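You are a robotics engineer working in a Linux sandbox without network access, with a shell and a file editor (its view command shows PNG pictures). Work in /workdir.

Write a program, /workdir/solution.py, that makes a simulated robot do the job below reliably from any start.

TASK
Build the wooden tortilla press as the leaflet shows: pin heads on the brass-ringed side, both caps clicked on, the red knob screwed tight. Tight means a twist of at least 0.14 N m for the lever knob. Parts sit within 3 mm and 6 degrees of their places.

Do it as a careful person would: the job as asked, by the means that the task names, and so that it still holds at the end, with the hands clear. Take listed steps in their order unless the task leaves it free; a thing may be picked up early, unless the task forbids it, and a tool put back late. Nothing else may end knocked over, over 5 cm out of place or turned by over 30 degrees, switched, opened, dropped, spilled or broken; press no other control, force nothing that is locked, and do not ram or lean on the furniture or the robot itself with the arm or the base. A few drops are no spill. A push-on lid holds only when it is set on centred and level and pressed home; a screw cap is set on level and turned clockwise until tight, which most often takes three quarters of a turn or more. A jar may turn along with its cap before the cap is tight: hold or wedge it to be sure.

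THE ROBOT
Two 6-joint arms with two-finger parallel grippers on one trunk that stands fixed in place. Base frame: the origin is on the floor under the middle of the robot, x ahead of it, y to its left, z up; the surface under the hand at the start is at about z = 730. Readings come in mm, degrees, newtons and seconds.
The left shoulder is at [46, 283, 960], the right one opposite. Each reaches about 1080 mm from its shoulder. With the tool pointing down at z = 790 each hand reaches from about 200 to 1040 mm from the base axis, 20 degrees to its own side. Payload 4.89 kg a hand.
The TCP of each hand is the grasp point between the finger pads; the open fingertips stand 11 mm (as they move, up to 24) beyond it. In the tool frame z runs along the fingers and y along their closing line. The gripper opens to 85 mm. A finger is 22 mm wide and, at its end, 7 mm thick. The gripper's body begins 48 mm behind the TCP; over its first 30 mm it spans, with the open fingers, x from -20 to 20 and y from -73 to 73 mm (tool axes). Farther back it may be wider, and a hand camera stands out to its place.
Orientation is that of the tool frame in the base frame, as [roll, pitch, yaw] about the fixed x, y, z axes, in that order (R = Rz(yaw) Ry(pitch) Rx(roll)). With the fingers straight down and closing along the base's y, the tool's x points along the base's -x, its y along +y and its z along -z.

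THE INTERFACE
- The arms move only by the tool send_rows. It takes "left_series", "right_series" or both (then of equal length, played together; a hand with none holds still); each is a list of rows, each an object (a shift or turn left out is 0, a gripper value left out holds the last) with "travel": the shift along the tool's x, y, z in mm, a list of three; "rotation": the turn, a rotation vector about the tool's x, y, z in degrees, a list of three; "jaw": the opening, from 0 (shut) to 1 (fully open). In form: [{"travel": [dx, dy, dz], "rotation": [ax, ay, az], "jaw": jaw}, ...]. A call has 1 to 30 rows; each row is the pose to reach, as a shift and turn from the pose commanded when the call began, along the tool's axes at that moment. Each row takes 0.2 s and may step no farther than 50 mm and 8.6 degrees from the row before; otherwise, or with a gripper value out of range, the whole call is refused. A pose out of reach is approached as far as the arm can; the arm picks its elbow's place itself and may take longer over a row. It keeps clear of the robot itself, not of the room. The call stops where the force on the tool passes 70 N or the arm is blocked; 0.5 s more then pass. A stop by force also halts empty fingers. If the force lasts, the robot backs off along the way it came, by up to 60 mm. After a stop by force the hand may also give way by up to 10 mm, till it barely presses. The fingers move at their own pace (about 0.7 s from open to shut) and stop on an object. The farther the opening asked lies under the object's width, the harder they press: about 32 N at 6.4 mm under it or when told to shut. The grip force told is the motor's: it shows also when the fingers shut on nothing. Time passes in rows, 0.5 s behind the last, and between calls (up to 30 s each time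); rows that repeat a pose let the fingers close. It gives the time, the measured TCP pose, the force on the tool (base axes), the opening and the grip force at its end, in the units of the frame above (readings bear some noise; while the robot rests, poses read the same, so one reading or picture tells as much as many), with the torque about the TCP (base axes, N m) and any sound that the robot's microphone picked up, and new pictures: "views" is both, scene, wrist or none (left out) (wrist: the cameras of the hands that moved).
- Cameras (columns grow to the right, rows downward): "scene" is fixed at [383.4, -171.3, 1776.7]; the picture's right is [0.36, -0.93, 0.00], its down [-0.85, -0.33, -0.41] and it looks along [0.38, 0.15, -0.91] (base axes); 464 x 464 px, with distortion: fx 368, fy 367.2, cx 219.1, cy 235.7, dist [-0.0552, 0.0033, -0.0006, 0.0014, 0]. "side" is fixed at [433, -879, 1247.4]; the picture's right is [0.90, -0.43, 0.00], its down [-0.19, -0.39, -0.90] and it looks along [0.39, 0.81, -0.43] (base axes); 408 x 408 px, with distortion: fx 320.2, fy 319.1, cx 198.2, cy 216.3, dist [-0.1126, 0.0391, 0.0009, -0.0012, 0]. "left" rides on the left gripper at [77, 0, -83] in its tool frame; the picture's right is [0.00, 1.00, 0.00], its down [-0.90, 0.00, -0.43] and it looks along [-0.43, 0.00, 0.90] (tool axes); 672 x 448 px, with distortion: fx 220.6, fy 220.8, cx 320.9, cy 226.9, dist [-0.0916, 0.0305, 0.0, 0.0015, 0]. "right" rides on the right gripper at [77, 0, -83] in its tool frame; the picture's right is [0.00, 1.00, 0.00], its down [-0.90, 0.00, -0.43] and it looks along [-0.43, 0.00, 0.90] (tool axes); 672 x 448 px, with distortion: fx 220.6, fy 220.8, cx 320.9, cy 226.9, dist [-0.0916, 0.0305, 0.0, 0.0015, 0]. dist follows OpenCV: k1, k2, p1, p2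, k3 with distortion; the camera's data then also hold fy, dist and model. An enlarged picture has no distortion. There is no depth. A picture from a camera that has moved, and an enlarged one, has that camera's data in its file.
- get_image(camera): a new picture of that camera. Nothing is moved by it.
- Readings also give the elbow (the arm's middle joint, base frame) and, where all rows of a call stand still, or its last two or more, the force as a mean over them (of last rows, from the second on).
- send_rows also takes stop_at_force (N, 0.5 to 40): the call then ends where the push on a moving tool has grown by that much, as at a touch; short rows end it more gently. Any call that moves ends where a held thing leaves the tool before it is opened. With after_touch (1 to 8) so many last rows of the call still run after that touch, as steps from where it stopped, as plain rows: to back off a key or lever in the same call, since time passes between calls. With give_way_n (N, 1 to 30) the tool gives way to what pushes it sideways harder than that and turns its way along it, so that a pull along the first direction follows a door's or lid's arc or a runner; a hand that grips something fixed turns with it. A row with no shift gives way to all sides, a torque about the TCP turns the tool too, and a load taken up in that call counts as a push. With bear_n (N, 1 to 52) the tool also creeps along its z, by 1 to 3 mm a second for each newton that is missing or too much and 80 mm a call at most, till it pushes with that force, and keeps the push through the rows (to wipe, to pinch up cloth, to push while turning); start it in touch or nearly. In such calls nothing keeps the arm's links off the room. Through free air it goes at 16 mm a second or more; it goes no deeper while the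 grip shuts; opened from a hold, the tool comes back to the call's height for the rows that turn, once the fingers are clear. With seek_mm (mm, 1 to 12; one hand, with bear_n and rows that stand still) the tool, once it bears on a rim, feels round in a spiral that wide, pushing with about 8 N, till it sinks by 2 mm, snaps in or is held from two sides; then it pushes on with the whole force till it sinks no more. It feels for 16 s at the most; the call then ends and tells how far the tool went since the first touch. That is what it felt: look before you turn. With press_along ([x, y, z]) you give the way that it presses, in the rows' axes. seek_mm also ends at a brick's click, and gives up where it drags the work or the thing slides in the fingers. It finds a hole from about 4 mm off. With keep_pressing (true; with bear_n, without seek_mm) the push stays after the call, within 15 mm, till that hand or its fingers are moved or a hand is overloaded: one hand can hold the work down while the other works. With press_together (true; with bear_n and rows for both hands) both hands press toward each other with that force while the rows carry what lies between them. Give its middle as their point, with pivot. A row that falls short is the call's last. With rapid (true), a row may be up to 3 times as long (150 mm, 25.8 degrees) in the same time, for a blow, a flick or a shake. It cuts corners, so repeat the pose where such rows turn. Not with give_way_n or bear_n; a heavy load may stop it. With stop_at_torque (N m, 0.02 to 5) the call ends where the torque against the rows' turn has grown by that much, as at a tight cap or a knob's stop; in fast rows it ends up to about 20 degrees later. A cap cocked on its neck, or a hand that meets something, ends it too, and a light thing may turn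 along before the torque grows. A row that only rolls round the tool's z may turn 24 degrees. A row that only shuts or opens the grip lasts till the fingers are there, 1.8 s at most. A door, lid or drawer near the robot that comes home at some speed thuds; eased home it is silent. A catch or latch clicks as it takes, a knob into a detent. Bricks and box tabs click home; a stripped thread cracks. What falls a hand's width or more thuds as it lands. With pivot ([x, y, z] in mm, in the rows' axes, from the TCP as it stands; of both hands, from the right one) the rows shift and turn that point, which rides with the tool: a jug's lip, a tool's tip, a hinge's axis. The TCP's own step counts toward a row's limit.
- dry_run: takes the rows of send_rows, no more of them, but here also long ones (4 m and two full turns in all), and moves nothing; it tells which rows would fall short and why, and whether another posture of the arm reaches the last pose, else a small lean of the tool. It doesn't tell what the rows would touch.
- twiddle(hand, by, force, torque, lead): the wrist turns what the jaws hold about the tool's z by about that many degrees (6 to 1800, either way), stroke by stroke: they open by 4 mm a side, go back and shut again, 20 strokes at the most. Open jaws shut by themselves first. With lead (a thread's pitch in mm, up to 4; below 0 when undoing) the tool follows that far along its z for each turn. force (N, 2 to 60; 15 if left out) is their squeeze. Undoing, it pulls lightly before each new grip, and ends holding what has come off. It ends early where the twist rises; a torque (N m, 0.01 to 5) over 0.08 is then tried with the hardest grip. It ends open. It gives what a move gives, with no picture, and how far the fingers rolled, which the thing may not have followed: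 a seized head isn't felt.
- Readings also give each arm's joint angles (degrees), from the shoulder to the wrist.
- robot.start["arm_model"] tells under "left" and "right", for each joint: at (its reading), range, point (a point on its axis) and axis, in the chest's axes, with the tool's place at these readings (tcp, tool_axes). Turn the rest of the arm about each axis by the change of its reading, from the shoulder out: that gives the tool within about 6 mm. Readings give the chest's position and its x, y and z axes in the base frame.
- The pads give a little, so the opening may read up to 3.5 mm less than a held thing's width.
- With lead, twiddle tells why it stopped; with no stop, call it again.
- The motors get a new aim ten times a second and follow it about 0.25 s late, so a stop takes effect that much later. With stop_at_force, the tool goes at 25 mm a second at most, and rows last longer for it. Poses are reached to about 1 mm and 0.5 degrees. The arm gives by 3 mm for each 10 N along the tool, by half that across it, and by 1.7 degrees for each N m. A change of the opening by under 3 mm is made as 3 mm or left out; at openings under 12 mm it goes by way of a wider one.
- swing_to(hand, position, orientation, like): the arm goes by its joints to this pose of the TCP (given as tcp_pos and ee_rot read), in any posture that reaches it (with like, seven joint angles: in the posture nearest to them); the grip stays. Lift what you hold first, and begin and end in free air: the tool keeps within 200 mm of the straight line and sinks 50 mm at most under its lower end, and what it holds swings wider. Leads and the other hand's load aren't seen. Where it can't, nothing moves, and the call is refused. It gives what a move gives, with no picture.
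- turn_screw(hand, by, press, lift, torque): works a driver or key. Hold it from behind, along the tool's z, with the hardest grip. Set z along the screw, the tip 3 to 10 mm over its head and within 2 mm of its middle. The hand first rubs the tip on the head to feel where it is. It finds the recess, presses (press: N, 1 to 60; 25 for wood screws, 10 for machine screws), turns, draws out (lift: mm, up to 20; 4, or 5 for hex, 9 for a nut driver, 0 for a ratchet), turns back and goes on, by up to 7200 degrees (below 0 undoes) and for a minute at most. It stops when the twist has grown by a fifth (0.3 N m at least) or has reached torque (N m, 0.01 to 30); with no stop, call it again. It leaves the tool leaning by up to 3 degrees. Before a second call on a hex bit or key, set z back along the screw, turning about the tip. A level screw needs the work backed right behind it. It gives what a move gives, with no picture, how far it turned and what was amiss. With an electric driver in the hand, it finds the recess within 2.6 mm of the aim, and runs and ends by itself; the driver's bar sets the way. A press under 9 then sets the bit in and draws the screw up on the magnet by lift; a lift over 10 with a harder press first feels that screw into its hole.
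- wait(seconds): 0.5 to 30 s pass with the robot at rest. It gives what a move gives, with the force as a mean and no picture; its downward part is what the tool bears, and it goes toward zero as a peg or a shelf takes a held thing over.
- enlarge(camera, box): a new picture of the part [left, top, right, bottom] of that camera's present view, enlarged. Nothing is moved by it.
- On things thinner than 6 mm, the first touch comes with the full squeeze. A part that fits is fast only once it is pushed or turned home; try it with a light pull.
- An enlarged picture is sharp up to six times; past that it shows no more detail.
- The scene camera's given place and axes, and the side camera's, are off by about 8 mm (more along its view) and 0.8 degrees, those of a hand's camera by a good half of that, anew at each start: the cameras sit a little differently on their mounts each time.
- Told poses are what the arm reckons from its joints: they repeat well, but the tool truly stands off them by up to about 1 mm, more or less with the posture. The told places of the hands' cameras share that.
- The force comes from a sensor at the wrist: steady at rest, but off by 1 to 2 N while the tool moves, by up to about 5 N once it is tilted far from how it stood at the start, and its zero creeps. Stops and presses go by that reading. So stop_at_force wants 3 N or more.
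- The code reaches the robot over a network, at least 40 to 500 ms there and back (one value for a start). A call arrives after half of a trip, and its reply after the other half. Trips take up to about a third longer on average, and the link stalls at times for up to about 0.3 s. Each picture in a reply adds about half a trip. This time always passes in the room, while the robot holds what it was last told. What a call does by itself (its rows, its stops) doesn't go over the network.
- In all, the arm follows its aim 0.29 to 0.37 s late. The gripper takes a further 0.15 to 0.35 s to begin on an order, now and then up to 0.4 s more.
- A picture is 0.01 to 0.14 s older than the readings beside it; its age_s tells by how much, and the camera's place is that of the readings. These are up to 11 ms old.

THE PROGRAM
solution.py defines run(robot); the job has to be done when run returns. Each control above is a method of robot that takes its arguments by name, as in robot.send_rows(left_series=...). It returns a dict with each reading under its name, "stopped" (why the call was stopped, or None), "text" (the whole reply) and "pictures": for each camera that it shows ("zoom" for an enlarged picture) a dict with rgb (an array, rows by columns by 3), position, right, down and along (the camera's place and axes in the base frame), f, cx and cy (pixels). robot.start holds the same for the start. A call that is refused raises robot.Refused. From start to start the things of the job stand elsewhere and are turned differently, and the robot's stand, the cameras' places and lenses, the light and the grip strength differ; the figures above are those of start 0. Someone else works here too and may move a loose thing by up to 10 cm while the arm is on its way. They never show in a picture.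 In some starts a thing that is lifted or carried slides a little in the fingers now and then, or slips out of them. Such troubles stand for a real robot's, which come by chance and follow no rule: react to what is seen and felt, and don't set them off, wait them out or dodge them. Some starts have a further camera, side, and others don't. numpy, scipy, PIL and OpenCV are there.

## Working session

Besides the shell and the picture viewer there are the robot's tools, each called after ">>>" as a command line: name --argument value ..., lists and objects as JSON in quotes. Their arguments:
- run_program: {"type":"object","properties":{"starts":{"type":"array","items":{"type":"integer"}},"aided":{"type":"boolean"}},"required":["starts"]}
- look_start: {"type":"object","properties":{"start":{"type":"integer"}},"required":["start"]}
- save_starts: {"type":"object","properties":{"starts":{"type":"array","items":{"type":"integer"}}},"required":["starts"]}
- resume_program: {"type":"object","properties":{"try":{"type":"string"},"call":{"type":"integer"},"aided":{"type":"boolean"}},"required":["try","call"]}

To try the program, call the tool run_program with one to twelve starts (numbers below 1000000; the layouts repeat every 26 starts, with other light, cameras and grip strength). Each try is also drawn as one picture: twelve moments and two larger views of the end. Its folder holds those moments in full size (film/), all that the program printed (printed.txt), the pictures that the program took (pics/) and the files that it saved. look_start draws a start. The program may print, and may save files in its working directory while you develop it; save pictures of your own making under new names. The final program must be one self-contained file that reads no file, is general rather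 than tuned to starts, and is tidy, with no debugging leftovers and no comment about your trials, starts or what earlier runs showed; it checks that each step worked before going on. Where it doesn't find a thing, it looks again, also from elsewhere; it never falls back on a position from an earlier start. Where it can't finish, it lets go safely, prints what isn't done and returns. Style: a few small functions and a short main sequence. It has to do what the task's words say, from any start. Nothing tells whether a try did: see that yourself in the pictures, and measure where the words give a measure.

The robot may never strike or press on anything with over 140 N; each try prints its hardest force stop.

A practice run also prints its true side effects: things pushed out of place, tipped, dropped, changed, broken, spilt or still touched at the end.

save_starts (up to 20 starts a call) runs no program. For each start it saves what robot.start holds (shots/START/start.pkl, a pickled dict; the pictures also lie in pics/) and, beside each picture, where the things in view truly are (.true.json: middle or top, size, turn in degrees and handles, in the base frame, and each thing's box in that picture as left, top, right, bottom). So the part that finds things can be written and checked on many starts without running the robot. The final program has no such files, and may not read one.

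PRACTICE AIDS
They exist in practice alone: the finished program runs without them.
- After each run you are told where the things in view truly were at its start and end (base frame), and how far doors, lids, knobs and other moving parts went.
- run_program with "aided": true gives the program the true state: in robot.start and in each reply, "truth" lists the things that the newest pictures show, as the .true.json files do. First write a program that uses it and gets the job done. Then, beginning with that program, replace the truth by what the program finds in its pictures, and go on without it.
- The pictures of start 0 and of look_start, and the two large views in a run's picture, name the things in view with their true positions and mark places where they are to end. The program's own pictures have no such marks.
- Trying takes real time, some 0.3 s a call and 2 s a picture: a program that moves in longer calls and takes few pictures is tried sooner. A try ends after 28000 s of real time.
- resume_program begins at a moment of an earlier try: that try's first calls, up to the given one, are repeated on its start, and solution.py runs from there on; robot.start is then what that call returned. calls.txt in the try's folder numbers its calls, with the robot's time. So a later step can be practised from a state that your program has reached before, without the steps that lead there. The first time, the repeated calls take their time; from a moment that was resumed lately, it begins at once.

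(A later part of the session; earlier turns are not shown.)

```bash
cd /workdir && cat src/00_head.py src/10_shapes.py src/12_gripper.py src/15_parts.py
```

```text
"""Assemble the wooden tortilla press in the leaflet's order.

The hand cameras are calibrated on the fingers, the parts are found by colour and measured by
fitting their edges, and every grasp and path is checked for reach and clearance.
Units are mm, degrees and newtons; poses are 4 x 4 matrices in the robot's base frame.
"""
from collections import Counter, namedtuple
from contextlib import suppress
from functools import lru_cache
from itertools import product
from operator import itemgetter

import cv2
import numpy as np
from scipy.ndimage import gaussian_filter1d
from scipy.spatial import ConvexHull
from scipy.spatial.transform import Rotation

X, Y, Z = np.eye(3)
TABLE = 730.0
SIDES = {"left": 1, "right": -1}
first = itemgetter(0)


class Trouble(Exception):
    """A step did not go as planned."""


# ---------------------------------------------------------------- poses

def unit(v):
    return np.asarray(v, float) / np.linalg.norm(v)


def pose(position=(0, 0, 0), rotation=np.eye(3)):
    T = np.eye(4)
    T[:3, :3], T[:3, 3] = rotation, position
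    return T


def turn(axis, degrees):
    return pose(rotation=Rotation.from_rotvec(unit(axis) * np.radians(degrees)).as_matrix())


def flat(x, y, yaw=0.0, z=TABLE):
    return pose((x, y, z)) @ turn(Z, yaw)


def levelled(T, z):
    return flat(*T[:2, 3], heading(T[:3, 0]), z)


def tool(azimuth, tilt=0.0, lean=0.0):
    """The tool pointing down with its camera toward the azimuth; a tilt lifts the camera."""
    return turn(Z, azimuth) @ turn(X, 180 + lean) @ turn(Y, tilt)


def inv(T):
    return pose(-T[:3, :3].T @ T[:3, 3], T[:3, :3].T)


def at(T, points):
    return np.asarray(points, float) @ T[:3, :3].T + T[:3, 3]


def shifted(T, shift):
    return pose(T[:3, 3] + shift, T[:3, :3])


def nudge(v):
    """The pose of a shift and a rotation vector, six numbers."""
    return pose(v[:3], Rotation.from_rotvec(v[3:], degrees=True).as_matrix())


def twist(T):
    return np.r_[T[:3, 3], Rotation.from_matrix(T[:3, :3]).as_rotvec(degrees=True)]


def heading(v):
    return np.degrees(np.arctan2(v[1], v[0]))


def gap(A, B):
    """The distance and the angle between two poses."""
    v = twist(inv(A) @ B)
    return np.linalg.norm(v[:3]), np.linalg.norm(v[3:])


# ---------------------------------------------------------------- shapes

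class Solid:
    """A convex body. An edge is its two ends and the normals of its two faces."""

    def __init__(self, points, rounding=0.0):
        points = np.array(points, float)
        hull = ConvexHull(points)
        normals = hull.equations[:, :3]
        self.corners, self.rounding = points[hull.vertices], rounding
        self.planes = np.unique(hull.equations.round(6), axis=0)
        self.edges = np.array([[*points[np.delete(hull.simplices[i], k)], normals[i], normals[j]]
                               for i, others in enumerate(hull.neighbors) for k, j in enumerate(others)
                               if j > i and normals[i] @ normals[j] < 0.99999])
        self.centre = (points.min(0) + points.max(0)) / 2
        self.radius = np.linalg.norm(points - self.centre, axis=1).max()


def box(xs, ys, zs, rounding=0.0):
    return Solid(list(product(xs, ys, zs)), rounding)


def slab(xs, ys, zs, radii, rounding=0.0):
    """A box whose four edges along x have radii: bottom near, bottom far, top far, top near."""
    outline = []
    for k, r in enumerate(radii):
        y, z = ys[0] + r if k in (0, 3) else ys[1] - r, zs[0] + r if k < 2 else zs[1] - r
        outline += [(y + r * np.cos(a), z + r * np.sin(a))
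                    for a in np.radians(180 + 90 * k + np.linspace(0, 90, 6 if r else 1))]
    return Solid([(x, y, z) for x in xs for y, z in outline], rounding)


def lathe(profile, centre=(0, 0, 0), sides=24):
    angles = np.arange(sides) * 2 * np.pi / sides
    return Solid(np.add([(r * np.cos(a), r * np.sin(a), z) for r, z in profile for a in angles], centre))


def circle(centre, normal, radius):
    """The edges of a circle drawn on a face."""
    u = np.cross(normal, Y)
    angles = np.linspace(0, 2 * np.pi, 21)[:, None]
    rim = centre + radius * (np.cos(angles) * u + np.sin(angles) * np.cross(normal, u))
    return np.array([[a, b, normal, normal] for a, b in zip(rim, rim[1:])])


def seam(y, z):
    """The edge of a joint line across the top of a bar."""
    return np.array([[(-13, y, z), (13, y, z), Z, Z]])


def spread(counts):
    """For edges that get so many points each: every point's edge, and how far along it lies."""
    index = np.repeat(np.arange(len(counts)), counts)
    return index, (np.arange(len(index)) - np.repeat(np.cumsum(counts) - counts, counts) + 0.5) / counts[index]


class Shape:
    """Convex solids, with marks drawn on them."""

    def __init__(self, solids, marks=()):
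        self.solids = solids
        self.edges = np.vstack([s.edges for s in solids] + list(marks))
        self.rounding = np.concatenate([np.full(len(s.edges), s.rounding) for s in solids]
                                       + [np.zeros(len(mark)) for mark in marks])
        self.bend = (self.edges[:, 2] * self.edges[:, 3]).sum(1)
        self.lengths = np.linalg.norm(self.edges[:, 1] - self.edges[:, 0], axis=1)
        self.corners = np.vstack([s.corners for s in solids])
        self.centre = (self.corners.min(0) + self.corners.max(0)) / 2
        self.radius = np.linalg.norm(self.corners - self.centre, axis=1).max()
        index, along = spread((self.lengths // 9).astype(int))
        skin = np.vstack([self.corners, self.edges[index, 0]
                          + along[:, None] * (self.edges[index, 1] - self.edges[index, 0])])
        self.skin = skin[np.unique((skin / 3).round(), axis=0, return_index=True)[1]]

    def outline(self, eye, step):
        """Points on the contours, creases and marks that face the eye, their directions and weights."""
        a, b, n1, n2 = self.edges.transpose(1, 0, 2)
        ray = (eye - a) / np.linalg.norm(eye - a, axis=1)[:, None]
        f1, f2, drawn = (ray * n1).sum(1), (ray * n2).sum(1), self.bend > 0.99999
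        contour = f1 * f2 < 0
        crease = ((self.bend < 0.6) | drawn) & (np.minimum(f1, f2) > 0.2)
        out = np.where(contour[:, None], n1 * abs(f2)[:, None] + n2 * abs(f1)[:, None], n1 + n2)
        inset = out / np.linalg.norm(out, axis=1)[:, None] - (n1 + n2) / (1 + self.bend)[:, None]
        counts = np.ceil(self.lengths / step).astype(int) * (contour | crease)
        i, along = spread(counts)
        points = a[i] + (b - a)[i] * along[:, None] + inset[i] * self.rounding[i, None]
        weights = self.lengths[i] / counts[i] / step * np.where(contour | drawn, 1.0, 0.4)[i]
        lift = (n1 * 1.5 * drawn[:, None] - inset * self.rounding[:, None])[i]
        return points, (b - a)[i] / self.lengths[i, None], weights, points + lift

    def hides(self, eye, points):
        """Which points the shape hides from the eye."""
        rays = eye - points
        far = np.linalg.norm(rays, axis=1)
        rays, hidden = rays / far[:, None], np.zeros(len(points), bool)
        for solid in self.solids:
            near = ~hidden & (np.linalg.norm(np.cross(solid.centre - points, rays), axis=1) < solid.radius)
            if near.any():
                rate = rays[near] @ solid.planes[:, :3].T + 1e-9
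                cross = -(points[near] @ solid.planes[:, :3].T + solid.planes[:, 3] + 0.05) / rate
                hidden[near] = (np.where(rate < 0, cross, 0.2).max(1).clip(0.2)
                                < np.minimum(np.where(rate > 0, cross, 1e9).min(1), far[near]))
        return hidden

    def distance(self, points, limit):
        """How near the nearest of the points is, up to the limit; below zero inside."""
        for solid in self.solids:
            near = points[((points - solid.centre) ** 2).sum(1) < (solid.radius + max(limit, 0)) ** 2]
            if len(near):
                limit = min(limit, (near @ solid.planes[:, :3].T + solid.planes[:, 3]).max(1).min())
        return limit


def apart(a, A, b, B, limit):
    """The clearance between the shapes a and b at the poses A and B, up to the limit."""
    if np.linalg.norm(at(A, a.centre) - at(B, b.centre)) > a.radius + b.radius + limit:
        return limit
    T = inv(B) @ A
    return a.distance(at(inv(T), b.skin), b.distance(at(T, a.skin), limit))


def fingertip(opening):
    """How far the fingertips stand beyond the TCP."""
    return np.sqrt(57.15 ** 2 - (opening / 2 - 4.9) ** 2) - 32.0


@lru_cache(None)
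def pad(side, opening):
    tip, arc = fingertip(opening), np.radians(np.linspace(0, 90, 5))
    outline = [(6.2 + 4.8 * np.cos(a), tip - 4.8 + 4.8 * np.sin(a)) for a in arc] + [(11, tip - 37.3)]
    return Solid([(s * x, side * (opening / 2 + y), z) for s in (-1, 1) for x, z in outline for y in (0.2, 6.7)])


@lru_cache(None)
def gripper(opening):
    """The palm, the fingers and their links in the tool frame."""
    tip, half = fingertip(opening), opening / 2
    knuckle = np.interp(opening, (0, 85), (62, 70)), np.interp(opening, (0, 85), (-58, -84))
    solids = [Solid([(x, s * y, z) for x in (-20, 20) for s in (-1, 1) for y, z in ((21, -47), (41, -75), (41, -100))])]
    for s in (-1, 1):
        links = [(19.5, half + 1, tip - 39), (19.5, half + 8, tip - 34), (14, half + 29, tip - 36),
                 (14, half + 33, tip - 44), (14, *knuckle), (14, knuckle[0] - 8, knuckle[1] - 9), (19.5, 6, -75)]
        solids += [pad(s, opening), box((-7.5, 7.5), (s * (half + 6), s * (half + 13.5)), (tip - 38, tip - 2)),
                   Solid([(k * x, s * y, z) for x, y, z in links for k in (-1, 1)])]
    return Shape(solids)


WRIST = Shape([lathe([(41, -100), (41, -290)], sides=12), box((-58, -20), (-18, 18), (-120, -80)),
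               Solid([(x, y, z) for x, z in ((35, -127), (97, -104), (86, -75), (60, -87)) for y in (-18, 18)])])
HOUSING = Shape([lathe([(45, -58), (45, 134)], sides=12)])
TUBE = Shape([lathe([(35, -62), (62, -30), (62, 330)], sides=12)])
# ---------------------------------------------------------------- the parts
# A part's x runs along the hinge pins, away from the brass; it goes to its seat along its -z.

LOW, TALL = (105, 63), (-105, 103)
SPARE, LET_GO = 16, 7
ROUGH = 5.0


class Kind:
    """A shape, the grips on it, the turns that leave it as it is, and the ways it rests on the table."""

    def __init__(self, shape, grips, spins, rests):
        self.shape, self.grips, self.spins, self.rests = shape, grips, spins, rests

    def lying(self, rest, step):
        """A rest turned on the table in steps, as far as that makes a difference."""
        round_one = len(self.spins) > 2 and abs(rest[2, 2]) > 0.99
        return [flat(0, 0, yaw) @ rest for yaw in range(0, 360, 360 if round_one else step)]


class Grip:
    """A pose of the tool on a part, with the pads' ends over a point and down to its height.
    A grip that costs ROUGH or more only serves to shift the part."""

    def __init__(self, orientation, width, point, cost):
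        T = orientation @ pose((0, 0, 11 - fingertip(width)))
        low = min(at(T, pad(s, w).corners)[:, 2].min() for s in (-1, 1) for w in (width, width + SPARE))
        self.pose, self.width, self.cost = shifted(T, np.subtract(point, low * Z)), width, cost


def bar_grips(width, places, floor, azimuths=(90, -90), extra=0.0):
    return [Grip(tool(azimuth, tilt, lean), width, (0, y, floor),
                 extra + abs(tilt) / 20 + (ROUGH + abs(lean) / 5 if lean or y != places[0] else 0))
            for y in places for azimuth in azimuths
            for tilt, lean in [(t, 0) for t in (0, 15, -15, 30, -30, 45)] + [(0, k) for k in (12, -12, 24, -24)]]


def round_grips(width, floor, choices):
    """Grips on a round part, each by its tilt, its distance from the axis and its cost."""
    return [Grip(tool(0, tilt), width, (-np.sign(tilt) * aside, 0, floor), cost) for tilt, aside, cost in choices]


def rough_grips(rest, width, point, azimuths, tilts=(0, 20)):
    """Grips on a fallen part, given as it lies in a rest."""
    grips = [Grip(tool(azimuth, tilt), width, point, ROUGH) for azimuth in azimuths for tilt in tilts]
    for grip in grips:
        grip.pose = inv(rest) @ grip.pose
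    return grips


def tipped(degrees, height, aside=0.0):
    return pose((aside, 0, height)) @ turn(Y, degrees)


def bores(half, y, z):
    return [circle((s * (half - 1.1), y, z), s * X, 4.6) for s in (-1, 1)]


def spins(count):
    return [turn(Z, 360 * k / count) for k in range(count)]


UPRIGHT = np.eye(4)
BASE = Kind(
    Shape([box((-80, 80), (-125, 125), (0, 28), 2.8), box((-15.8, 15.8), (-125, -119), (28, 89))]
          + [slab((s * 15.8, s * 31.6), ys, (28, top), (0, 0, 16, 16), 0.8)
             for s in (-1, 1) for ys, top in (((-125, -85), 121), ((81.3, 125), 81))],
          [c for y, z in (LOW, TALL) for c in bores(31.6, y, z) + [circle((-32.2, y, z), -X, 14)]]),
    [Grip(tool(azimuth, tilt), 63, (0, y, z - 8), abs(tilt) / 20)
     for y, z in (LOW, TALL) for azimuth in (90, -90) for tilt in (0, 20, -20)],
    spins(1), [UPRIGHT])
LID = Kind(
    Shape([box((-80, 80), (-80, 80), (0, 22), 2.8), slab((-15.1, 15.1), (-70, 118), (22, 48.2), (0, 12, 12, 0), 1.5)]
          + [lathe([(4, 48), (4, 57.7), (3, 58.7)], (0, y, 0), 12) for y in (20, -20)],
          [*bores(15.1, 105, 35), seam(90, 48)]),
    bar_grips(30, (5, -50, 60), 25), spins(1), [UPRIGHT])
BLOCK = Kind(
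    Shape([box((-15, 15), (-36, 36), (0, 14.1), 1.1)], [circle((0, y, 13), Z, 4.4) for y in (-20, 20)]),
    bar_grips(30, (0,), 2, (90,)) + bar_grips(69, (0,), 2, (0,), ROUGH)
    + rough_grips(tipped(90, 15), 14, (7, 0, 10), (90, -90)), spins(2), [UPRIGHT, tipped(90, 15)])
STUD = Shape([lathe([(3, 26), (3, 37), (2, 38)], (0, 132, 0), 12)])
ROLLED = [(tipped(90, 15.1, -13.15), 26, 22), (tipped(-90, 15.1, 13.15), 26, 22), (tipped(180, 26.3), 30, 20)]
LEVER = Kind(
    Shape([slab((-15.1, 15.1), (-118.2, 150), (0, 26.3), (7, 0, 0, 7), 1.4), *STUD.solids],
          [*bores(15.1, -105, 13.2), seam(-90.5, 26)]),
    bar_grips(30, (-24, 16, 50), 3)
    + [grip for rest, width, floor in ROLLED for grip in rough_grips(rest, width, (0, 16, floor), (90, -90))],
    spins(1), [UPRIGHT, *map(first, ROLLED)])
PIN = Kind(
    Shape([lathe([(9, 0), (9, 15), (8, 16)]), lathe([(2.5, -75), (4, -73.5), (4, 0)], sides=16)]),
    round_grips(18, 1.5, [(60, 6, 0), (68, 5.5, 1), (80, 4.5, ROUGH), (105, 5, ROUGH), (-75, 5, ROUGH),
                          (-60, 6, ROUGH)])
    + round_grips(8, -30, [(86, 5.5, 2 * ROUGH), (-86, 5.5, 2 * ROUGH)]),
    spins(24), [tipped(86.1, 9)])
CAP = Kind(
    Shape([lathe([(9, 0), (9, 15), (7, 17)])], [circle((0, 0, 0), -Z, 4.4)]),
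    round_grips(18, 2, [(45, 0, 0), (38, 0, 1), (60, 6, 3), (0, 0, ROUGH), (25, 0, ROUGH), (-25, 0, ROUGH)])
    + rough_grips(tipped(90, 9), 18, (8, 0, 2), (0, 180)) + rough_grips(tipped(180, 17), 18, (-5, 0, 2), (0,), (45, 52)),
    spins(24), [UPRIGHT, tipped(90, 9), tipped(180, 17)])
KNOB = Kind(
    Shape([lathe([(10.2, 0), (10.2, 9.5)]), lathe([(10.2, 9.5), (17, 13), (17, 26), (14.3, 28.6), (8, 30.7)])]),
    round_grips(34, 12, [(0, 0, 0), (20, 0, ROUGH), (40, 0, ROUGH), (50, 0, ROUGH), (-25, 0, ROUGH)])
    + rough_grips(tipped(94, 18), 34, (19, 0, 6), (0, 180)) + rough_grips(tipped(180, 30.7), 34, (0, 0, 4), (0,), (40, 50)),
    spins(24), [UPRIGHT, tipped(94, 18), tipped(180, 30.7)])


class Body:
    """Something whose pose is estimated."""

    def __init__(self, shape, where):
        self.shape, self.pose = shape, where


class Part:
    """A part of the press. Its seat is a pose on its host, and its last run to it begins so far above.
    It rides with its carrier: a hand, its host, or nothing. It is lost when it is not where it should be."""

    def __init__(self, name, kind, host=None, seat=None, run=0.0):
        self.name, self.kind, self.shape, self.host, self.seat, self.run = name, kind, kind.shape, host, seat, run
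        self.carrier, self.offset, self.lost = None, None, False

    @property
    def pose(self):
        if self.carrier is None:
            return self.offset
        return None if self.carrier.pose is None else self.carrier.pose @ self.offset

    @pose.setter
    def pose(self, T):
        self.offset = T if self.carrier is None else inv(self.carrier.pose) @ T

    def ride(self, carrier):
        self.carrier, self.pose = carrier, self.pose

    def lose(self, why):
        self.lost = True
        raise Trouble(f"the {self.name} {why}")

    def rides_on(self, part):
        return self.carrier is part or isinstance(self.carrier, Part) and self.carrier.rides_on(part)

    @property
    def big(self):
        return self.shape.radius > 100

    @property
    def loose(self):
        return self.carrier is None and self.host is not None

    @property
    def home(self):
        """Where the part belongs, with its host as it stands or as it will."""
        return (self.host.home if self.host.loose else self.host.pose) @ self.seat


def kit():
    """The parts in the leaflet's order."""
    base = Part("base", BASE)
    lid = Part("lid", LID, base, pose((0, 0, 28)), 105)
    block = Part("block", BLOCK, lid, pose((0, 0, 48)), 25)
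    lever = Part("lever", LEVER, base, pose((0, 0, 90)), 45)
    knob = Part("knob", KNOB, lever, pose((0, 132, 26)), 30)
    low, tall = ([Part(f"{name} pin", PIN, base, pose((-32.2, *hinge)) @ turn(Y, -90), 95),
                  Part(f"{name} cap", CAP, base, pose((32, *hinge)) @ turn(Y, 90), 22)]
                 for name, hinge in (("lid", LOW), ("lever", TALL)))
    return [base, lid, *low, block, lever, *tall, knob]
```

```bash
cd /workdir && cat src/20_vision.py src/30_arm.py
```

```text
# ---------------------------------------------------------------- pictures

CAMERA = pose((77, 0, -83)) @ turn(Y, -25.5) @ turn(Z, 90)
PICTURE = np.array([672, 448])
TRIALS = np.random.default_rng(0).uniform(-2, 2, (5000, 6))

Probe = namedtuple("Probe", "points slopes weights scale offsets strength places")


def lens(points, picture):
    """The pixels of points given in a camera's axes."""
    x, y = (points[:, :2] / points[:, 2:].clip(1)).T
    k1, k2, p1, p2, _ = picture.get("dist", [0] * 5)
    r2 = np.minimum(x * x + y * y, 9)
    k = 1 + k1 * r2 + k2 * r2 * r2
    return np.c_[(x * k + 2 * p1 * x * y + p2 * (r2 + 2 * x * x)) * picture["f"] + picture["cx"],
                 (y * k + p1 * (r2 + 2 * y * y) + 2 * p2 * x * y) * picture.get("fy", picture["f"]) + picture["cy"]]


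def sample(image, pixels, border=cv2.BORDER_REPLICATE):
    return cv2.remap(image, pixels.astype(np.float32), None, cv2.INTER_LINEAR, borderMode=border)


class View:
    """A picture of a hand camera, with the tool's pose and the gripper that is in the way."""

    def __init__(self, picture, mount, opening):
        axes = np.c_[picture["right"], picture["down"], picture["along"]]
        self.tool = pose(picture["position"], Rotation.from_matrix(axes).as_matrix()) @ inv(CAMERA)
        self.picture, self.mount = picture, mount
        self.gripper = Body(gripper(round(opening)), self.tool)
        self.logs = np.log(cv2.GaussianBlur(picture["rgb"].astype(np.float32), (0, 0), 0.7) + 20)
        light = self.logs.mean(2, keepdims=True)
        self.contrast = 2 * (self.logs - light) + 0.7 * light

    @property
    def camera(self):
        return self.tool @ self.mount.pose

    def pixels(self, points):
        return lens(at(inv(self.camera), points), self.picture)

    def shows(self, points, bodies):
        """Which points are in the picture and hidden by none of the bodies."""
        pixels, eye = self.pixels(points), self.camera[:3, 3]
        seen = ((pixels > 3) & (pixels < PICTURE - 4)).all(1)
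        for body in bodies:
            back = inv(body.pose)
            seen[seen] = ~body.shape.hides(at(back, eye), at(back, points[seen]))
        return seen

    def edges(self, pixels, normals, reach):
        """Along each normal: the steps taken, the strength of an edge at each (0 to 1) and its exact place."""
        step = 0.5 if reach < 10 else 1.0
        offsets = step * np.arange(-(reach // step) - 4, reach // step + 5)
        across = pixels[:, None] + offsets[:, None] * normals[:, None]
        aside = (normals[:, ::-1] * (2, -2))[:, None]
        profile = sum(sample(self.contrast, across + k * aside) for k in (-1, 0, 1)) / 3
        slope = np.linalg.norm(gaussian_filter1d(profile, 1, axis=1, order=1), axis=2) / step
        before, here, after = slope[:, :-2], slope[:, 1:-1], slope[:, 2:]
        fraction = (before - after) / np.minimum(2 * (before - 2 * here + after), -1e-9)
        return (offsets[1:-1], (here > before) * (here >= after) * here / (here + 0.05),
                offsets[1:-1] + step * fraction.clip(-1, 1))

    def probe(self, body, others, reach):
        """The edges within reach (mm) of points on a body's outline; None where it is out of sight.
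        The slopes tell how a shift of a point moves it toward them; the scale is in pixels per mm."""
        eye = at(inv(body.pose), self.camera[:3, 3])
        scale = self.picture["f"] / max(np.linalg.norm(body.shape.centre - eye), 0.8 * body.shape.radius)
        points, ways, weights, lifted = body.shape.outline(eye, 6 / scale)
        seen = self.shows(at(body.pose, lifted), [body, *others])
        if seen.sum() < 4:
            return None
        points, ways = at(body.pose, points[seen]), ways[seen] @ body.pose[:3, :3].T
        pixels = self.pixels(points)
        slopes = np.stack([self.pixels(points + 0.1 * axis) - pixels for axis in (X, Y, Z)], 2) / 0.1
        tangents = (slopes @ ways[..., None])[..., 0]
        lengths = np.linalg.norm(tangents, axis=1) + 1e-9
        normals = tangents[:, ::-1] * (1, -1) / lengths[:, None]
        offsets, strength, places = self.edges(pixels, normals, max(2.5, reach * scale))
        return Probe(points, (normals[:, None] @ slopes)[:, 0] / scale, weights[seen] * np.minimum(1, lengths / scale),
                     scale, offsets / scale, strength, places / scale)


def probes(sights, mover, frame, reach):
    """The probe of each sight, and how a nudge of the mover in the frame shifts its points."""
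    for view, body, others in sights:
        probe = view.probe(body, others, reach)
        if probe:
            sign, axes = (-1, view.tool @ frame) if mover is view.mount else (1, frame)
            local = probe.slopes @ axes[:3, :3]
            yield probe, sign * np.c_[local, np.radians(np.cross(at(inv(axes), probe.points), local))]


def scan(sights, mover, frame, tolerances):
    """The trial nudge that puts most of the outline near edges; a small one is preferred."""
    trials, scores = TRIALS * tolerances, -0.5 * (TRIALS ** 2).sum(1)
    for probe, rows in probes(sights, mover, frame, 2 + 1.5 * abs(trials).max()):
        step = probe.offsets[1] - probe.offsets[0]
        slack = np.hypot(0.06 * abs(trials).max(), 1 / probe.scale) / step
        near = np.max([np.roll(probe.strength, k, 1) * np.exp(-0.5 * (k / slack) ** 2)
                       for k in range(-int(2 * slack), int(2 * slack) + 1)], 0)
        index = ((trials @ rows.T - probe.offsets[0]) / step).round().astype(int).clip(0, len(probe.offsets) - 1)
        scores += near[np.arange(len(rows)), index] @ probe.weights
    return trials[scores.argmax()]


def adjust(sights, mover, frame, tolerances):
    """Fit the pose of a body, or of a camera's mount, to the edges in pictures.

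    A sight is a view, a body and the bodies that may hide it. The tolerances are three shifts and
    three turns in the frame. Gives the share of the outline that lies on edges in the end,
    or a half where none of it is in sight.
    """
    start, prior = mover.pose, np.array(tolerances, float) ** -2
    change, support = scan(sights, mover, frame, tolerances), 0.0
    for reach in (1.5, 1.2, 1, 0.7, 0.5, 0.5):
        mover.pose = frame @ nudge(change) @ inv(frame) @ start
        normal, push, hits, total = np.diag(prior), -prior * change, 0.5, 1.0
        for probe, rows in probes(sights, mover, frame, 2.5 * reach):
            width = max(reach, 1 / probe.scale)
            best = np.arange(len(rows)), (probe.strength * np.exp(-(probe.offsets / width) ** 2 / 4)).argmax(1)
            misses, strength = probe.places[best], probe.strength[best]
            trust = probe.weights * strength / (1 + (misses / 0.6 / width) ** 2) / (0.12 + (1.2 / probe.scale) ** 2)
            normal, push = normal + rows.T @ (rows * trust[:, None]), push + rows.T @ (trust * misses)
            hits += probe.weights @ ((strength > 0.25) & (abs(misses) < 0.25 + 0.9 / probe.scale))
            total += probe.weights.sum()
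        change, support = change + np.linalg.solve(normal, push), hits / total
    mover.pose = frame @ nudge(change) @ inv(frame) @ start
    return support
# ---------------------------------------------------------------- arms

SHOULDER = np.array([60.0, 420.0, 960.0])
UPPER_ARM, FOREARM, OFFSET, WRIST_LINK, TOOL_LENGTH = 425.0, 392.0, 134.0, 100.0, 242.0
MIRROR = np.diag([1.0, -1.0, 1.0, 1.0])


def cross(a, b):
    return np.array([a[1] * b[2] - a[2] * b[1], a[2] * b[0] - a[0] * b[2], a[0] * b[1] - a[1] * b[0]])


def joints(side, T):
    """The six joint angles that put the tool at a pose, or None."""
    T = T if side == "left" else MIRROR @ T @ MIRROR
    x, z = T[:3, 0], T[:3, 2]
    wrist = T[:3, 3] - TOOL_LENGTH * z - SHOULDER
    swing = np.arctan2(wrist[1], wrist[0]) + np.arcsin(min(1, OFFSET / np.hypot(*wrist[:2])))
    ahead = np.array([np.cos(swing), np.sin(swing), 0])
    across = cross(Z, ahead)
    link = unit(cross(z, across) + 1e-9)
    out, up = (wrist - WRIST_LINK * link) @ ahead, wrist[2] - WRIST_LINK * link[2]
    cosine = (out ** 2 + up ** 2 - UPPER_ARM ** 2 - FOREARM ** 2) / (2 * UPPER_ARM * FOREARM)
    if abs(cosine) > 1:
        return None
    elbow = np.arccos(cosine)
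    shoulder = np.arctan2(out, up) - np.arctan2(FOREARM * np.sin(elbow), UPPER_ARM + FOREARM * cosine)
    return np.degrees([swing, shoulder, elbow, np.arctan2(link @ ahead, link[2]), np.arcsin(z @ across),
                       np.arctan2(cross(link, x) @ z, -link @ x)])


def links(side, angles):
    """The poses of the forearm, of the wrist's two housings and of the tool at these joint angles."""
    swing, shoulder, elbow, pitch, bend, roll = np.radians(angles)
    ahead = np.array([np.cos(swing), np.sin(swing), 0])
    across = cross(Z, ahead)
    upper, fore, link = (np.sin(a) * ahead + np.cos(a) * Z for a in (shoulder, shoulder + elbow, pitch))
    axis = np.sin(bend) * across + np.cos(bend) * cross(across, link)
    end = SHOULDER + UPPER_ARM * upper + FOREARM * fore
    knee = end - OFFSET * across
    frames = [(end, across, -fore), (end, fore, -across), (knee, across, link),
              (knee + WRIST_LINK * link + TOOL_LENGTH * axis, np.sin(roll) * cross(axis, link) - np.cos(roll) * link, axis)]
    poses = [pose(point, np.array([x, cross(z, x), z]).T) for point, x, z in frames]
    return poses if side == "left" else [MIRROR @ T @ MIRROR for T in poses]


def arm_shapes(side, T, opening):
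    """The posed shapes of the gripper and, where the pose is in reach, of the arm behind it."""
    angles = joints(side, T)
    arm = [] if angles is None else zip((TUBE, HOUSING, HOUSING), links(side, angles))
    return [(gripper(round(opening)), T), (WRIST, T), *arm]


def strain(side, T):
    """How awkward a pose is for the arm; infinite where it is out of reach."""
    angles = joints(side, T) if T[2, 2] < -0.5 else None
    if angles is None or angles[2] < 18 or abs(angles[5]) > 168:
        return np.inf
    return (max(0, 48 - angles[2]) / 15) ** 2 + (max(0, abs(angles[5]) - 120) / 30) ** 2 + (T[2, 1] / 0.3) ** 2


def within_reach(side, T):
    """The pose, drawn toward the shoulder as far as it takes to keep the elbow bent."""
    way = 5 * unit((SHOULDER * (1, SIDES[side], 1) - T[:3, 3]) * (1, 1, 0))
    for _ in range(30):
        angles = joints(side, T)
        if angles is not None and angles[2] > 14:
            break
        T = shifted(T, way)
    return T


def line(A, B, step=25.0):
    """Poses along the straight way from A to B."""
    distance, angle = gap(A, B)
    count = int(max(distance / step, angle / 5)) + 1
    return [A @ nudge(twist(inv(A) @ B) * k / count) for k in range(1, count + 1)]


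class Hand:
    """An arm with its gripper and camera, the part that it holds and the plan by which it took that part."""

    def __init__(self, robot, side):
        self.robot, self.side, self.mount = robot, side, Body(None, CAMERA)
        self.part = self.plan = None
        self.read(robot.start)

    def read(self, reply, aim=None):
        """Take in a reply. The pose aimed at is kept where it was reached, as it bears no noise."""
        told = pose(reply[f"{self.side}_tcp_pos"],
                    Rotation.from_euler("xyz", reply[f"{self.side}_ee_rot"], degrees=True).as_matrix())
        self.pose = told if aim is None or reply["stopped"] or max(gap(told, aim)) > 2 else aim
        self.opening = float(np.clip(reply[f"{self.side}_grip_width"], 0, 85))
        return reply

    def leave(self, carrier=None):
        """Hand the held part over to another carrier, or to none."""
        part, self.part = self.part, None
        part.ride(carrier)
        return part

    def rows(self, path, opening=None):
        jaw = {} if opening is None else {"jaw": min(1.0, opening / 85)}
        steps = [twist(inv(self.pose) @ T) for T in path]
        return {f"{self.side}_series": [{"travel": v[:3].tolist(), "rotation": v[3:].tolist(), **jaw} for v in steps]}

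    def follow(self, path, opening=None, **options):
        """Go through the poses. Tells whether a touch that was asked for ended the way."""
        for i in range(0, len(path), 30):
            aim = path[:i + 30][-1]
            reply = self.read(self.robot.send_rows(**self.rows(path[i:i + 30], opening), **options), aim)
            if self.part and (self.opening < 3 or "left the tool" in reply["text"]):
                self.leave().lose("slipped out of the fingers")
            if reply["stopped"] and "stop_at_force" in options:
                return True
            if reply["stopped"] or gap(self.pose, aim)[0] > 20:
                raise Trouble(f"the {self.side} hand was held up on its way")
        return False

    def move(self, goal, step=25.0, **options):
        return self.follow(line(self.pose, goal, step), **options)

    def bring(self, goal, step=25.0, **options):
        """Move the held part straight to a pose."""
        return self.move(goal @ inv(self.part.offset), step, **options)

    def roll(self, angle, **options):
        """Turn about the tool's axis until the last joint stands at an angle, clockwise being positive."""
        needed = angle + SIDES[self.side] * joints(self.side, self.pose)[5]
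        self.follow([self.pose @ turn(Z, a) for a in np.linspace(0, needed, 18)[1:]], **options)

    def jaws(self, opening):
        self.follow([self.pose] * 3, opening)

    def look(self, points, widest=0.7):
        """A picture taken at rest, enlarged to what holds the points."""
        pixels = lens(at(inv(self.pose @ self.mount.pose), points), self.robot.start["pictures"][self.side])
        low, high = pixels.min(0).clip(0, PICTURE), pixels.max(0).clip(0, PICTURE)
        half = PICTURE / 2 * np.clip(1.15 * ((high - low) / PICTURE).max(), 1 / 6, widest)
        middle = np.clip((low + high) / 2, half, PICTURE - half)
        frame = np.r_[middle - half, middle + half].round().astype(int).tolist()
        self.robot.wait(seconds=0.5)
        view = View(self.robot.enlarge(camera=self.side, box=frame)["pictures"]["zoom"], self.mount, self.opening)
        self.pose = view.tool
        return view
```

```bash
cd /workdir && cat src/40_plan.py src/42_measure.py
```

```text
# ---------------------------------------------------------------- planning

MARGIN = 12.0


class Cell:
    """The robot and what it knows of the table."""

    def __init__(self, robot):
        self.robot, self.parts = robot, kit()
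        self.hands = [Hand(robot, side) for side in SIDES]
        self.base, self.tries = self.parts[0], Counter()
        self.clutter, self.edge, self.top = np.zeros((0, 3)), None, None

    def other(self, hand):
        return self.hands[hand is self.hands[0]]

    def before(self, part):
        return self.parts[self.parts.index(part) - 1]

    def bodies(self, *left_out):
        """The parts whose places are known."""
        return [part for part in self.parts if part.pose is not None and part not in left_out]

    def holds(self, points):
        """Whether all the points lie over the table's top."""
        rows, columns = ((points[:, :2] - GRID[0, 0]) / STEP).astype(int).clip(0, np.subtract(self.top.shape, 1)).T
        return self.top[rows, columns].all()

    def able(self, part):
        """The hands that can fit a part: pins come from the brass side, caps from the other."""
        brass = self.hands[int(self.base.pose[1, 0] > 0)]
        return [brass] if part.kind is PIN else [self.other(brass)] if part.kind is CAP else self.hands

    def clearance(self, shapes, bodies, limit=MARGIN):
        """How near the posed shapes come to the bodies or to other things on the table."""
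        for shape, T in shapes:
            for body in bodies:
                limit = apart(shape, T, body.shape, body.pose, limit)
            near = self.clutter[(abs(self.clutter - at(T, shape.centre)) < shape.radius + limit).all(1)]
            limit = shape.distance(at(inv(T), near), limit)
        return limit


def lowest(shapes):
    return min(at(T, shape.corners)[:, 2].min() for shape, T in shapes) - TABLE


def hover(part):
    """The way up from a grip to where the camera takes in the part."""
    return min(40 + part.shape.radius / 2, 105) * Z


def reach_cost(hand, T, way):
    return max(strain(hand.side, shifted(T, shift)) for shift in (0, way, way * (1, 1, 0) + max(way[2], 110) * Z))


def stances(cell, holds, poses, way, bodies, spare=LET_GO):
    """For each hand and grip that work on a part at one of the poses: the cost, and that pose.
    The hand comes and goes along the way."""
    found = {}
    for hand, grip in holds:
        best = np.inf
        for cost, i in sorted((reach_cost(hand, P @ grip.pose, way), i) for i, P in enumerate(poses)):
            if cost >= best:
                break
            T, wide = poses[i] @ grip.pose, grip.width + spare
            shapes = [s for k in (0, 0.3, 0.6, 1) for s in arm_shapes(hand.side, shifted(T, k * way), wide)]
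            if lowest(shapes[:1]) < 1 or lowest(shapes[1:5]) < 8:
                continue
            room = cell.clearance(shapes, bodies)
            cost += 0.03 * (MARGIN - room) ** 2 if room > 1 else np.inf
            if cost < best:
                best, found[hand, grip] = cost, (cost + grip.cost / 2, poses[i])
    return found


def picks(cell, part, where, holds):
    """The stances for taking a part; a hold that has been tried again and again costs more."""
    found = stances(cell, holds, [where @ spin for spin in part.kind.spins], hover(part), cell.bodies(part), SPARE)
    return {hold: (cost + 4 * max(0, cell.tries[part, hold] - 2), T) for hold, (cost, T) in found.items()}


def seat_options(cell, part):
    """The holds that may take a part to its seat, its poses there and the way back from it."""
    holds = list(product(cell.able(part), [grip for grip in part.kind.grips if grip.cost < ROUGH]))
    return holds, [part.home @ spin for spin in part.kind.spins], part.run * part.home[:3, 2]


def seats(cell, part, bodies):
    return stances(cell, *seat_options(cell, part), bodies)


Plan = namedtuple("Plan", "cost hand grip source goal")


def best_plan(sources, goals):
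    """The cheapest hold that works at both ends, or None."""
    return min((Plan(sources[hold][0] + goals[hold][0], *hold, sources[hold][1], goals[hold][1])
                for hold in sources if hold in goals), key=lambda plan: plan.cost, default=None)


def put_downs(part):
    """How a part may be set down: upright or, if it is not so now, also on its side.
    A lever that has rolled over is leant so far back that it rolls on by itself."""
    up = part.pose[2, :3]
    if part.kind is not LEVER or up[2] > 0.6:
        return part.kind.rests[:1 + (up[2] < 0.6)]
    roll = heading((up[2], -up[0]))
    T = turn(Y, roll - np.copysign(50, roll))
    return [shifted(T, -at(T, part.shape.corners)[:, 2].min() * Z)]


def free_spots(cell, part, keep_free):
    """Poses on the table where a part has room, the nearest first, each with its cost."""
    spots = [shifted(T, (x, y, 0)) for rest, step in zip(put_downs(part), (40, 80)) for T in part.kind.lying(rest, 30)
             for x in np.arange(cell.edge + 50, 1000, step) for y in range(-520, 441, step)]
    for spot in sorted(spots, key=lambda T: np.linalg.norm(T[:2, 3] - part.pose[:2, 3])):
        corners = at(spot, part.shape.corners)
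        if cell.holds(corners - (20, 0, 0)):
            room = cell.clearance([(part.shape, spot)], [*cell.bodies(part), *keep_free], 40)
            if room > 15:
                yield spot, 0.005 * (40 - room) ** 2 + gap(spot, part.pose)[0] / 100


def detour_cost(cell, part, spot):
    """The cost of a spot from which a part cannot go straight to its seat.
    It is best upright and near the base, or else lying so that it can be set upright."""
    cost = 100 + gap(spot, cell.base.pose)[0] / 10
    if spot[2, 2] > 0.6 or part.kind in (PIN, LEVER):
        return cost
    righting = picks(cell, part, spot, product(cell.hands, [grip for grip in part.kind.grips if grip.pose[2, 2] < -0.5]))
    return cost + 100 + 5 * min(map(first, righting.values()), default=50)


def relay_plan(cell, part, goals, keep_free=()):
    """A plan that shifts a part to a spot from which it can go to its seat, or else to a handier one; or None."""
    sources = picks(cell, part, part.pose, product(cell.hands, part.kind.grips))
    sources = dict(sorted(sources.items(), key=lambda item: item[1][0])[:12])
    plans, leading_on = [], 0
    for spot, cost in free_spots(cell, part, keep_free) if sources else ():
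        poses = [spot @ spin for spin in part.kind.spins]
        plan = best_plan(sources, stances(cell, sources, poses, hover(part), cell.bodies(part)))
        if plan:
            onward = best_plan(picks(cell, part, spot, goals), goals)
            leading_on += onward is not None
            cost += onward.cost if onward else 5 * cost + detour_cost(cell, part, spot)
            plans.append(plan._replace(cost=plan.cost + cost))
        if leading_on > 25:
            break
    return min(plans, key=lambda plan: plan.cost, default=None)


def sweep(start, goal):
    """The room that the base needs to slide from one pose to another."""
    return [Body(BASE.shape, T) for T in line(start, goal, 15)] if max(gap(start, goal)) > 1 else []


def in_the_way(cell, start, goal):
    """The loose parts that the base comes too near as it slides."""
    def room(part, T):
        return apart(part.shape, part.pose, BASE.shape, T, 22)

    return [part for part in cell.parts if part.loose
            and any(room(part, body.pose) < room(part, start) - 1 for body in sweep(start, goal))]


def hemmed_in(cell, part):
    """Whether a part on the table lies so that no hand could take it, when its turn has come."""
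    press = [Body(p.shape, p.home) for p in cell.parts[1:cell.parts.index(part)]] + [cell.base]
    return (apart(part.shape, part.pose, BASE.shape, cell.base.pose, 120) < 120 and lowest([(part.shape, part.pose)]) < 5
            and not stances(cell, product(cell.hands, part.kind.grips), [part.pose @ spin for spin in part.kind.spins],
                            hover(part), press, SPARE + 8))


def building_cost(cell, limit):
    """How awkward all the fitting is with the base where it stands; it stops counting at the limit."""
    total = 0.0
    for part in [part for part in cell.parts[::-1] if part.loose]:
        holds, poses, way = seat_options(cell, part)
        total += min(reach_cost(hand, T @ grip.pose, way) + grip.cost / 2 for hand, grip in holds for T in poses)
        if total > limit:
            break
    return total


def building_site(cell):
    """The pose of the base that best trades an easy reach against the work of sliding it there."""
    base, start, loose = cell.base, cell.base.pose, [part for part in cell.parts if part.loose]
    best, stuck = (np.inf, start), [part for part in loose if hemmed_in(cell, part)]
    moves = product(range(-160, 81, 20), range(-120, 121, 30), range(-24, 25, 12))
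    for cost, x, y, yaw in sorted((np.hypot(np.hypot(x, y), 2 * yaw) / 40 + bool(x or y or yaw), x, y, yaw)
                                  for x, y, yaw in moves):
        base.pose = shifted(start @ turn(Z, yaw), (x, y, 0))
        ends = at(base.pose, [(0, -125, 0), (0, 137, 0)])[:, 0] - cell.edge
        if cost < best[0] and ends[0] > -20 and ends[1] > 15 and cell.clearance([(base.shape, base.pose)], []) >= MARGIN:
            cost += building_cost(cell, best[0] - cost)
            if cost < best[0]:
                moved = in_the_way(cell, start, base.pose)
                cost += sum(2 + 30 * (part in stuck) if part in moved else 30 * hemmed_in(cell, part) for part in loose)
                best = min(best, (cost, base.pose), key=first)
    base.pose = start
    return best[1]


def route(cell, hand, goal, opening, level, back):
    """Poses up to a level, across, so far back toward the robot, and down to the goal;
    and by how much that way is tighter than its ends."""
    def shapes(T):
        return arm_shapes(hand.side, T, opening) + ([(hand.part.shape, T @ hand.part.offset)] if hand.part else [])

    def raised(T):
        return within_reach(hand.side, shifted(T, max(0, level - lowest(shapes(T))) * Z))

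    ends = [joints(hand.side, raised(shifted(T, -back * X))) for T in (hand.pose, goal)]
    if ends[0] is None or ends[1] is None:
        return np.inf, None
    count = int(max(gap(hand.pose, goal)[0] / 25, abs(ends[1] - ends[0]).sum() / 8)) + 1
    across = [links(hand.side, angles)[-1] for angles in np.linspace(*ends, count + 1)]
    stations = [hand.pose, *map(raised, [hand.pose, *across, goal]), goal]
    path = [T for A, B in zip(stations, stations[1:]) if max(gap(A, B)) > 0.01 for T in line(A, B, 35)]
    if any(joints(hand.side, T) is None for T in path[1:]):
        return np.inf, None
    other = cell.other(hand)
    bodies = cell.bodies(hand.part) + [Body(*posed) for posed in arm_shapes(other.side, other.pose, other.opening)]
    rooms = [cell.clearance(shapes(T), bodies) for T in [hand.pose, *path]]
    loss = min(rooms[0], rooms[-1]) - min(rooms)
    return loss if rooms[-1] > -3 and (loss < 1 or min(rooms) > 4) else np.inf, path


def travel(cell, hand, goal, opening=None):
    """Take the hand to a pose by a clear way: a load low over the table, an empty hand above everything."""
    levels = (25, 50, 80, 110, 145, 180, 230) if hand.part else (160, 130, 100, 70, 40, 200, 260)
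    best, width = (np.inf, None), hand.opening if opening is None else opening
    for back, level in product((0, 40, 90), levels):
        if best[0] >= 1:
            best = min(best, route(cell, hand, goal, width, level, back), key=first)
    if best[0] == np.inf:
        raise Trouble(f"no clear way for the {hand.side} hand")
    hand.follow(best[1], opening)


def park(cell, hand):
    travel(cell, hand, pose((440, 520 * SIDES[hand.side], 1030)) @ tool(180))
# ---------------------------------------------------------------- measuring

def calibrate(cell, hand):
    """Find how the camera sits on the hand, from where it sees the finger pads."""
    for tilt in (30, 10, 45):
        travel(cell, hand, pose((640, 360 * SIDES[hand.side] - 60, 1030)) @ tool(180, tilt))
        sights = []
        for opening in (30, 85):
            hand.jaws(opening)
            view = hand.look(at(hand.pose, list(product((-25, 25), (-58, 58), (-35, 35)))))
            pads, solids = Shape([pad(s, hand.opening) for s in (-1, 1)]), view.gripper.shape.solids
            sights.append((view, Body(pads, view.tool), [Body(Shape(solids[2:4] + solids[5:]), view.tool)]))
        if adjust(sights, hand.mount, CAMERA, (5, 5, 6, 0.4, 0.4, 0.4)) > 0.75:
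            return
        hand.mount.pose = CAMERA
    raise Trouble(f"the {hand.side} camera could not be calibrated")


def sight(cell, view, part):
    return view, part, [view.gripper, *cell.bodies(part)]


def load(cell, part):
    """A part and all that rides on it."""
    return [body for body in cell.bodies() if body is part or body.rides_on(part)]


def fit(cell, views, part, start, mm, degrees, alone=False, free=False):
    """Fit a part, alone or with its load, from a pose that may be so far off. Gives the support and the pose.
    Unless it is free it keeps its height and its lean; but the height of a big part takes up the arm's own error."""
    part.pose, height, lean = start, *((mm, degrees) if free else (0.5, 0.05))
    if part.big and part.carrier is None and not free:
        part.pose, height = (levelled(start, TABLE), 1.5) if lies_flat(start) else (start, 1.5)
    sights = [sight(cell, view, body) for view in views for body in ([part] if alone else load(cell, part))]
    return adjust(sights, part, pose(at(part.pose, part.shape.centre)), (mm, mm, height, lean, lean, degrees)), part.pose


def lies_flat(T):
    return T[2, 2] > 0.998 and T[2, 3] < TABLE + 12


def in_sight(cell, view, part):
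    """How much of a part's outline the view shows."""
    probe = view.probe(*sight(cell, view, part)[1:], 1)
    return probe.weights.sum() if probe else 0


def best_fits(cell, views, part, starts, mm, degrees, free=False):
    """Fits from several poses, the one that explains the most edges first: (evidence, support, pose)."""
    fits = []
    for start in starts:
        support, T = fit(cell, views, part, start, mm, degrees, free=free)
        fits.append(((support - 0.5) * sum(in_sight(cell, view, part) for view in views), support, T))
    return sorted(fits, key=first, reverse=True)


def fit_held(cell, view, hand):
    """Fit the part between the pads; it may have slid down, and a long one along and askew. Gives the support."""
    part, start, normal = hand.part, hand.part.pose, hand.pose[:3, 1]
    level = unit(np.cross(normal, Z))
    frame = pose(at(hand.pose, (0, 0, fingertip(hand.opening) - 11)), np.c_[level, normal, np.cross(level, normal)])
    slid = 3 if part.big or part.kind is BLOCK else 0.5, 0.3, 3, 0.5, 0.3 if part.kind in (CAP, KNOB) else 2.5, 0.5
    fits = []
    for tolerances, doubt in (((0.5, 0.3, 0.5, 0.5, 0.3, 0.5), 0.0), (slid, 0.02)):
        part.pose = start
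        fits.append((adjust([sight(cell, view, part)], part, frame, tolerances) - doubt, part.pose))
    support, part.pose = max(fits, key=first)
    return support


def around(part, margin):
    return at(part.pose, part.shape.corners + margin * np.sign(part.shape.corners - part.shape.centre))


def stud_support(hand, lever_pose):
    """How well a close look bears out a stud on the lever at this pose."""
    stud, centre = Body(STUD, lever_pose), at(lever_pose, STUD.centre)
    view = hand.look(centre[None])
    return adjust([(view, stud, [view.gripper])], stud, pose(centre), (0.7, 0.7, 0.5, 0.05, 0.05, 0.05))


def flips(part, T):
    """A pose of the part, and that pose end for end."""
    middle = pose(at(T, part.shape.centre))
    return [T, middle @ turn(Z, 180) @ inv(middle) @ T]


def measure(cell, hand, part):
    """Look at a part from close by and correct its pose; a fitted one is measured with the whole press."""
    view = hand.look(around(part, 12))
    part = part if part.carrier is None else cell.base
    start, either_way = part.pose, part.kind is PIN or load(cell, part) == [cell.base]
    _, support, T = best_fits(cell, [view], part, flips(part, start) if either_way else [start], 4, 3)[0]
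    part.pose = T if support > 0.6 else start
    if support <= 0.6:
        part.lose("is not where it was")
    if part.kind is LEVER and lies_flat(T):
        support, T = max(((stud_support(hand, option), option) for option in flips(part, T)), key=first)
        fit(cell, [view], part, T if support > 0.2 else T @ LEVER.rests[3], 2, 0.5)
    return view


def go_above(cell, part, azimuth=0):
    """Take the handier hand to where its camera looks down on a part. Gives that hand."""
    above = (pose(at(part.pose, part.shape.centre)) @ turn(Z, azimuth)
             @ pose((-60, 0, 180 if part.big else 165)) @ tool(180, 10))
    hand = min(cell.hands, key=lambda hand: min(strain(hand.side, above), 50) + gap(hand.pose, above)[0] / 100)
    park(cell, cell.other(hand))
    travel(cell, hand, within_reach(hand.side, above), 85)
    return hand


def tumbles(part, place):
    """The poses in which a fallen part may lie at a place: on any side, level or, if it is long, leaning."""
    centre, floor = at(place, part.shape.centre), lowest([(part.shape, place)])
    if part.kind in (CAP, KNOB):
        level, leans = [T for rest in part.kind.rests for T in part.kind.lying(rest, 15)], []
    else:
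        level = [T @ inv(part.kind.rests[0]) @ rest for T in flips(part, place) for rest in part.kind.rests]
        leans = [turn((np.cos(a), np.sin(a), 0), lean) for a in np.arange(8) * np.pi / 4 for lean in (12, 27)]
    return [[shifted(T, np.r_[(centre - at(T, part.shape.centre))[:2], floor - lowest([(part.shape, T)])])
             for T in poses] for poses in (level, [lean @ T for T in level for lean in leans])]


def examine(cell, part, views):
    """Find how a fallen part lies near its supposed pose. Gives the support and the pose."""
    fits = []
    for starts, free in zip(tumbles(part, part.pose), (False, True)):
        for mm, keep in ((8, None), (5, 8), (2, 3)) if not fits or fits[0][1] < 0.8 else ():
            found = best_fits(cell, views, part, starts[:keep], mm, 0.8 * mm, free)
            starts, fits = [T for _, _, T in found], sorted(fits + found, key=first, reverse=True)
    return fits[0][1:]


def inspect(cell):
    """Measure the press from above, and how the lid and the lever lie on it."""
    view = measure(cell, go_above(cell, cell.base), cell.base)
    for part in load(cell, cell.base):
        if part.big:
            start = part.pose if part is cell.base else levelled(part.pose, part.home[2, 3])
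            fit(cell, [view], part, start, 2, 1, alone=True)


def aim(cell, hand, seat):
    """Bring the held part by eye before its seat. Gives the seat's pose."""
    part, base = hand.part, cell.base
    size = 30 if part.kind in (PIN, CAP) else 80
    for _ in range(4):
        region = at(part.host.pose @ seat, list(product((-size, size), (-size, size), (0,))))
        view = hand.look(np.vstack([region, around(part, 0)]), 1.0 if part.big else 0.7)
        if fit_held(cell, view, hand) < 0.62 or gap(inv(part.offset), hand.plan.grip.pose)[1] > 7:
            raise Trouble(f"the {part.name} has shifted in the fingers")
        if fit(cell, [view], base, base.pose, 1.5, 0.5)[0] < 0.4:
            base.lose("is not where it was")
        if part.host is not base:
            fit(cell, [view], part.host, part.host.pose, 0.7, 0.2)
        wanted = part.host.pose @ seat @ pose((0, 0, part.run))
        distance, angle = gap(part.pose, wanted)
        hand.bring(wanted)
        if distance < 1.5 and angle < 1:
            break
    return part.host.pose @ seat
```

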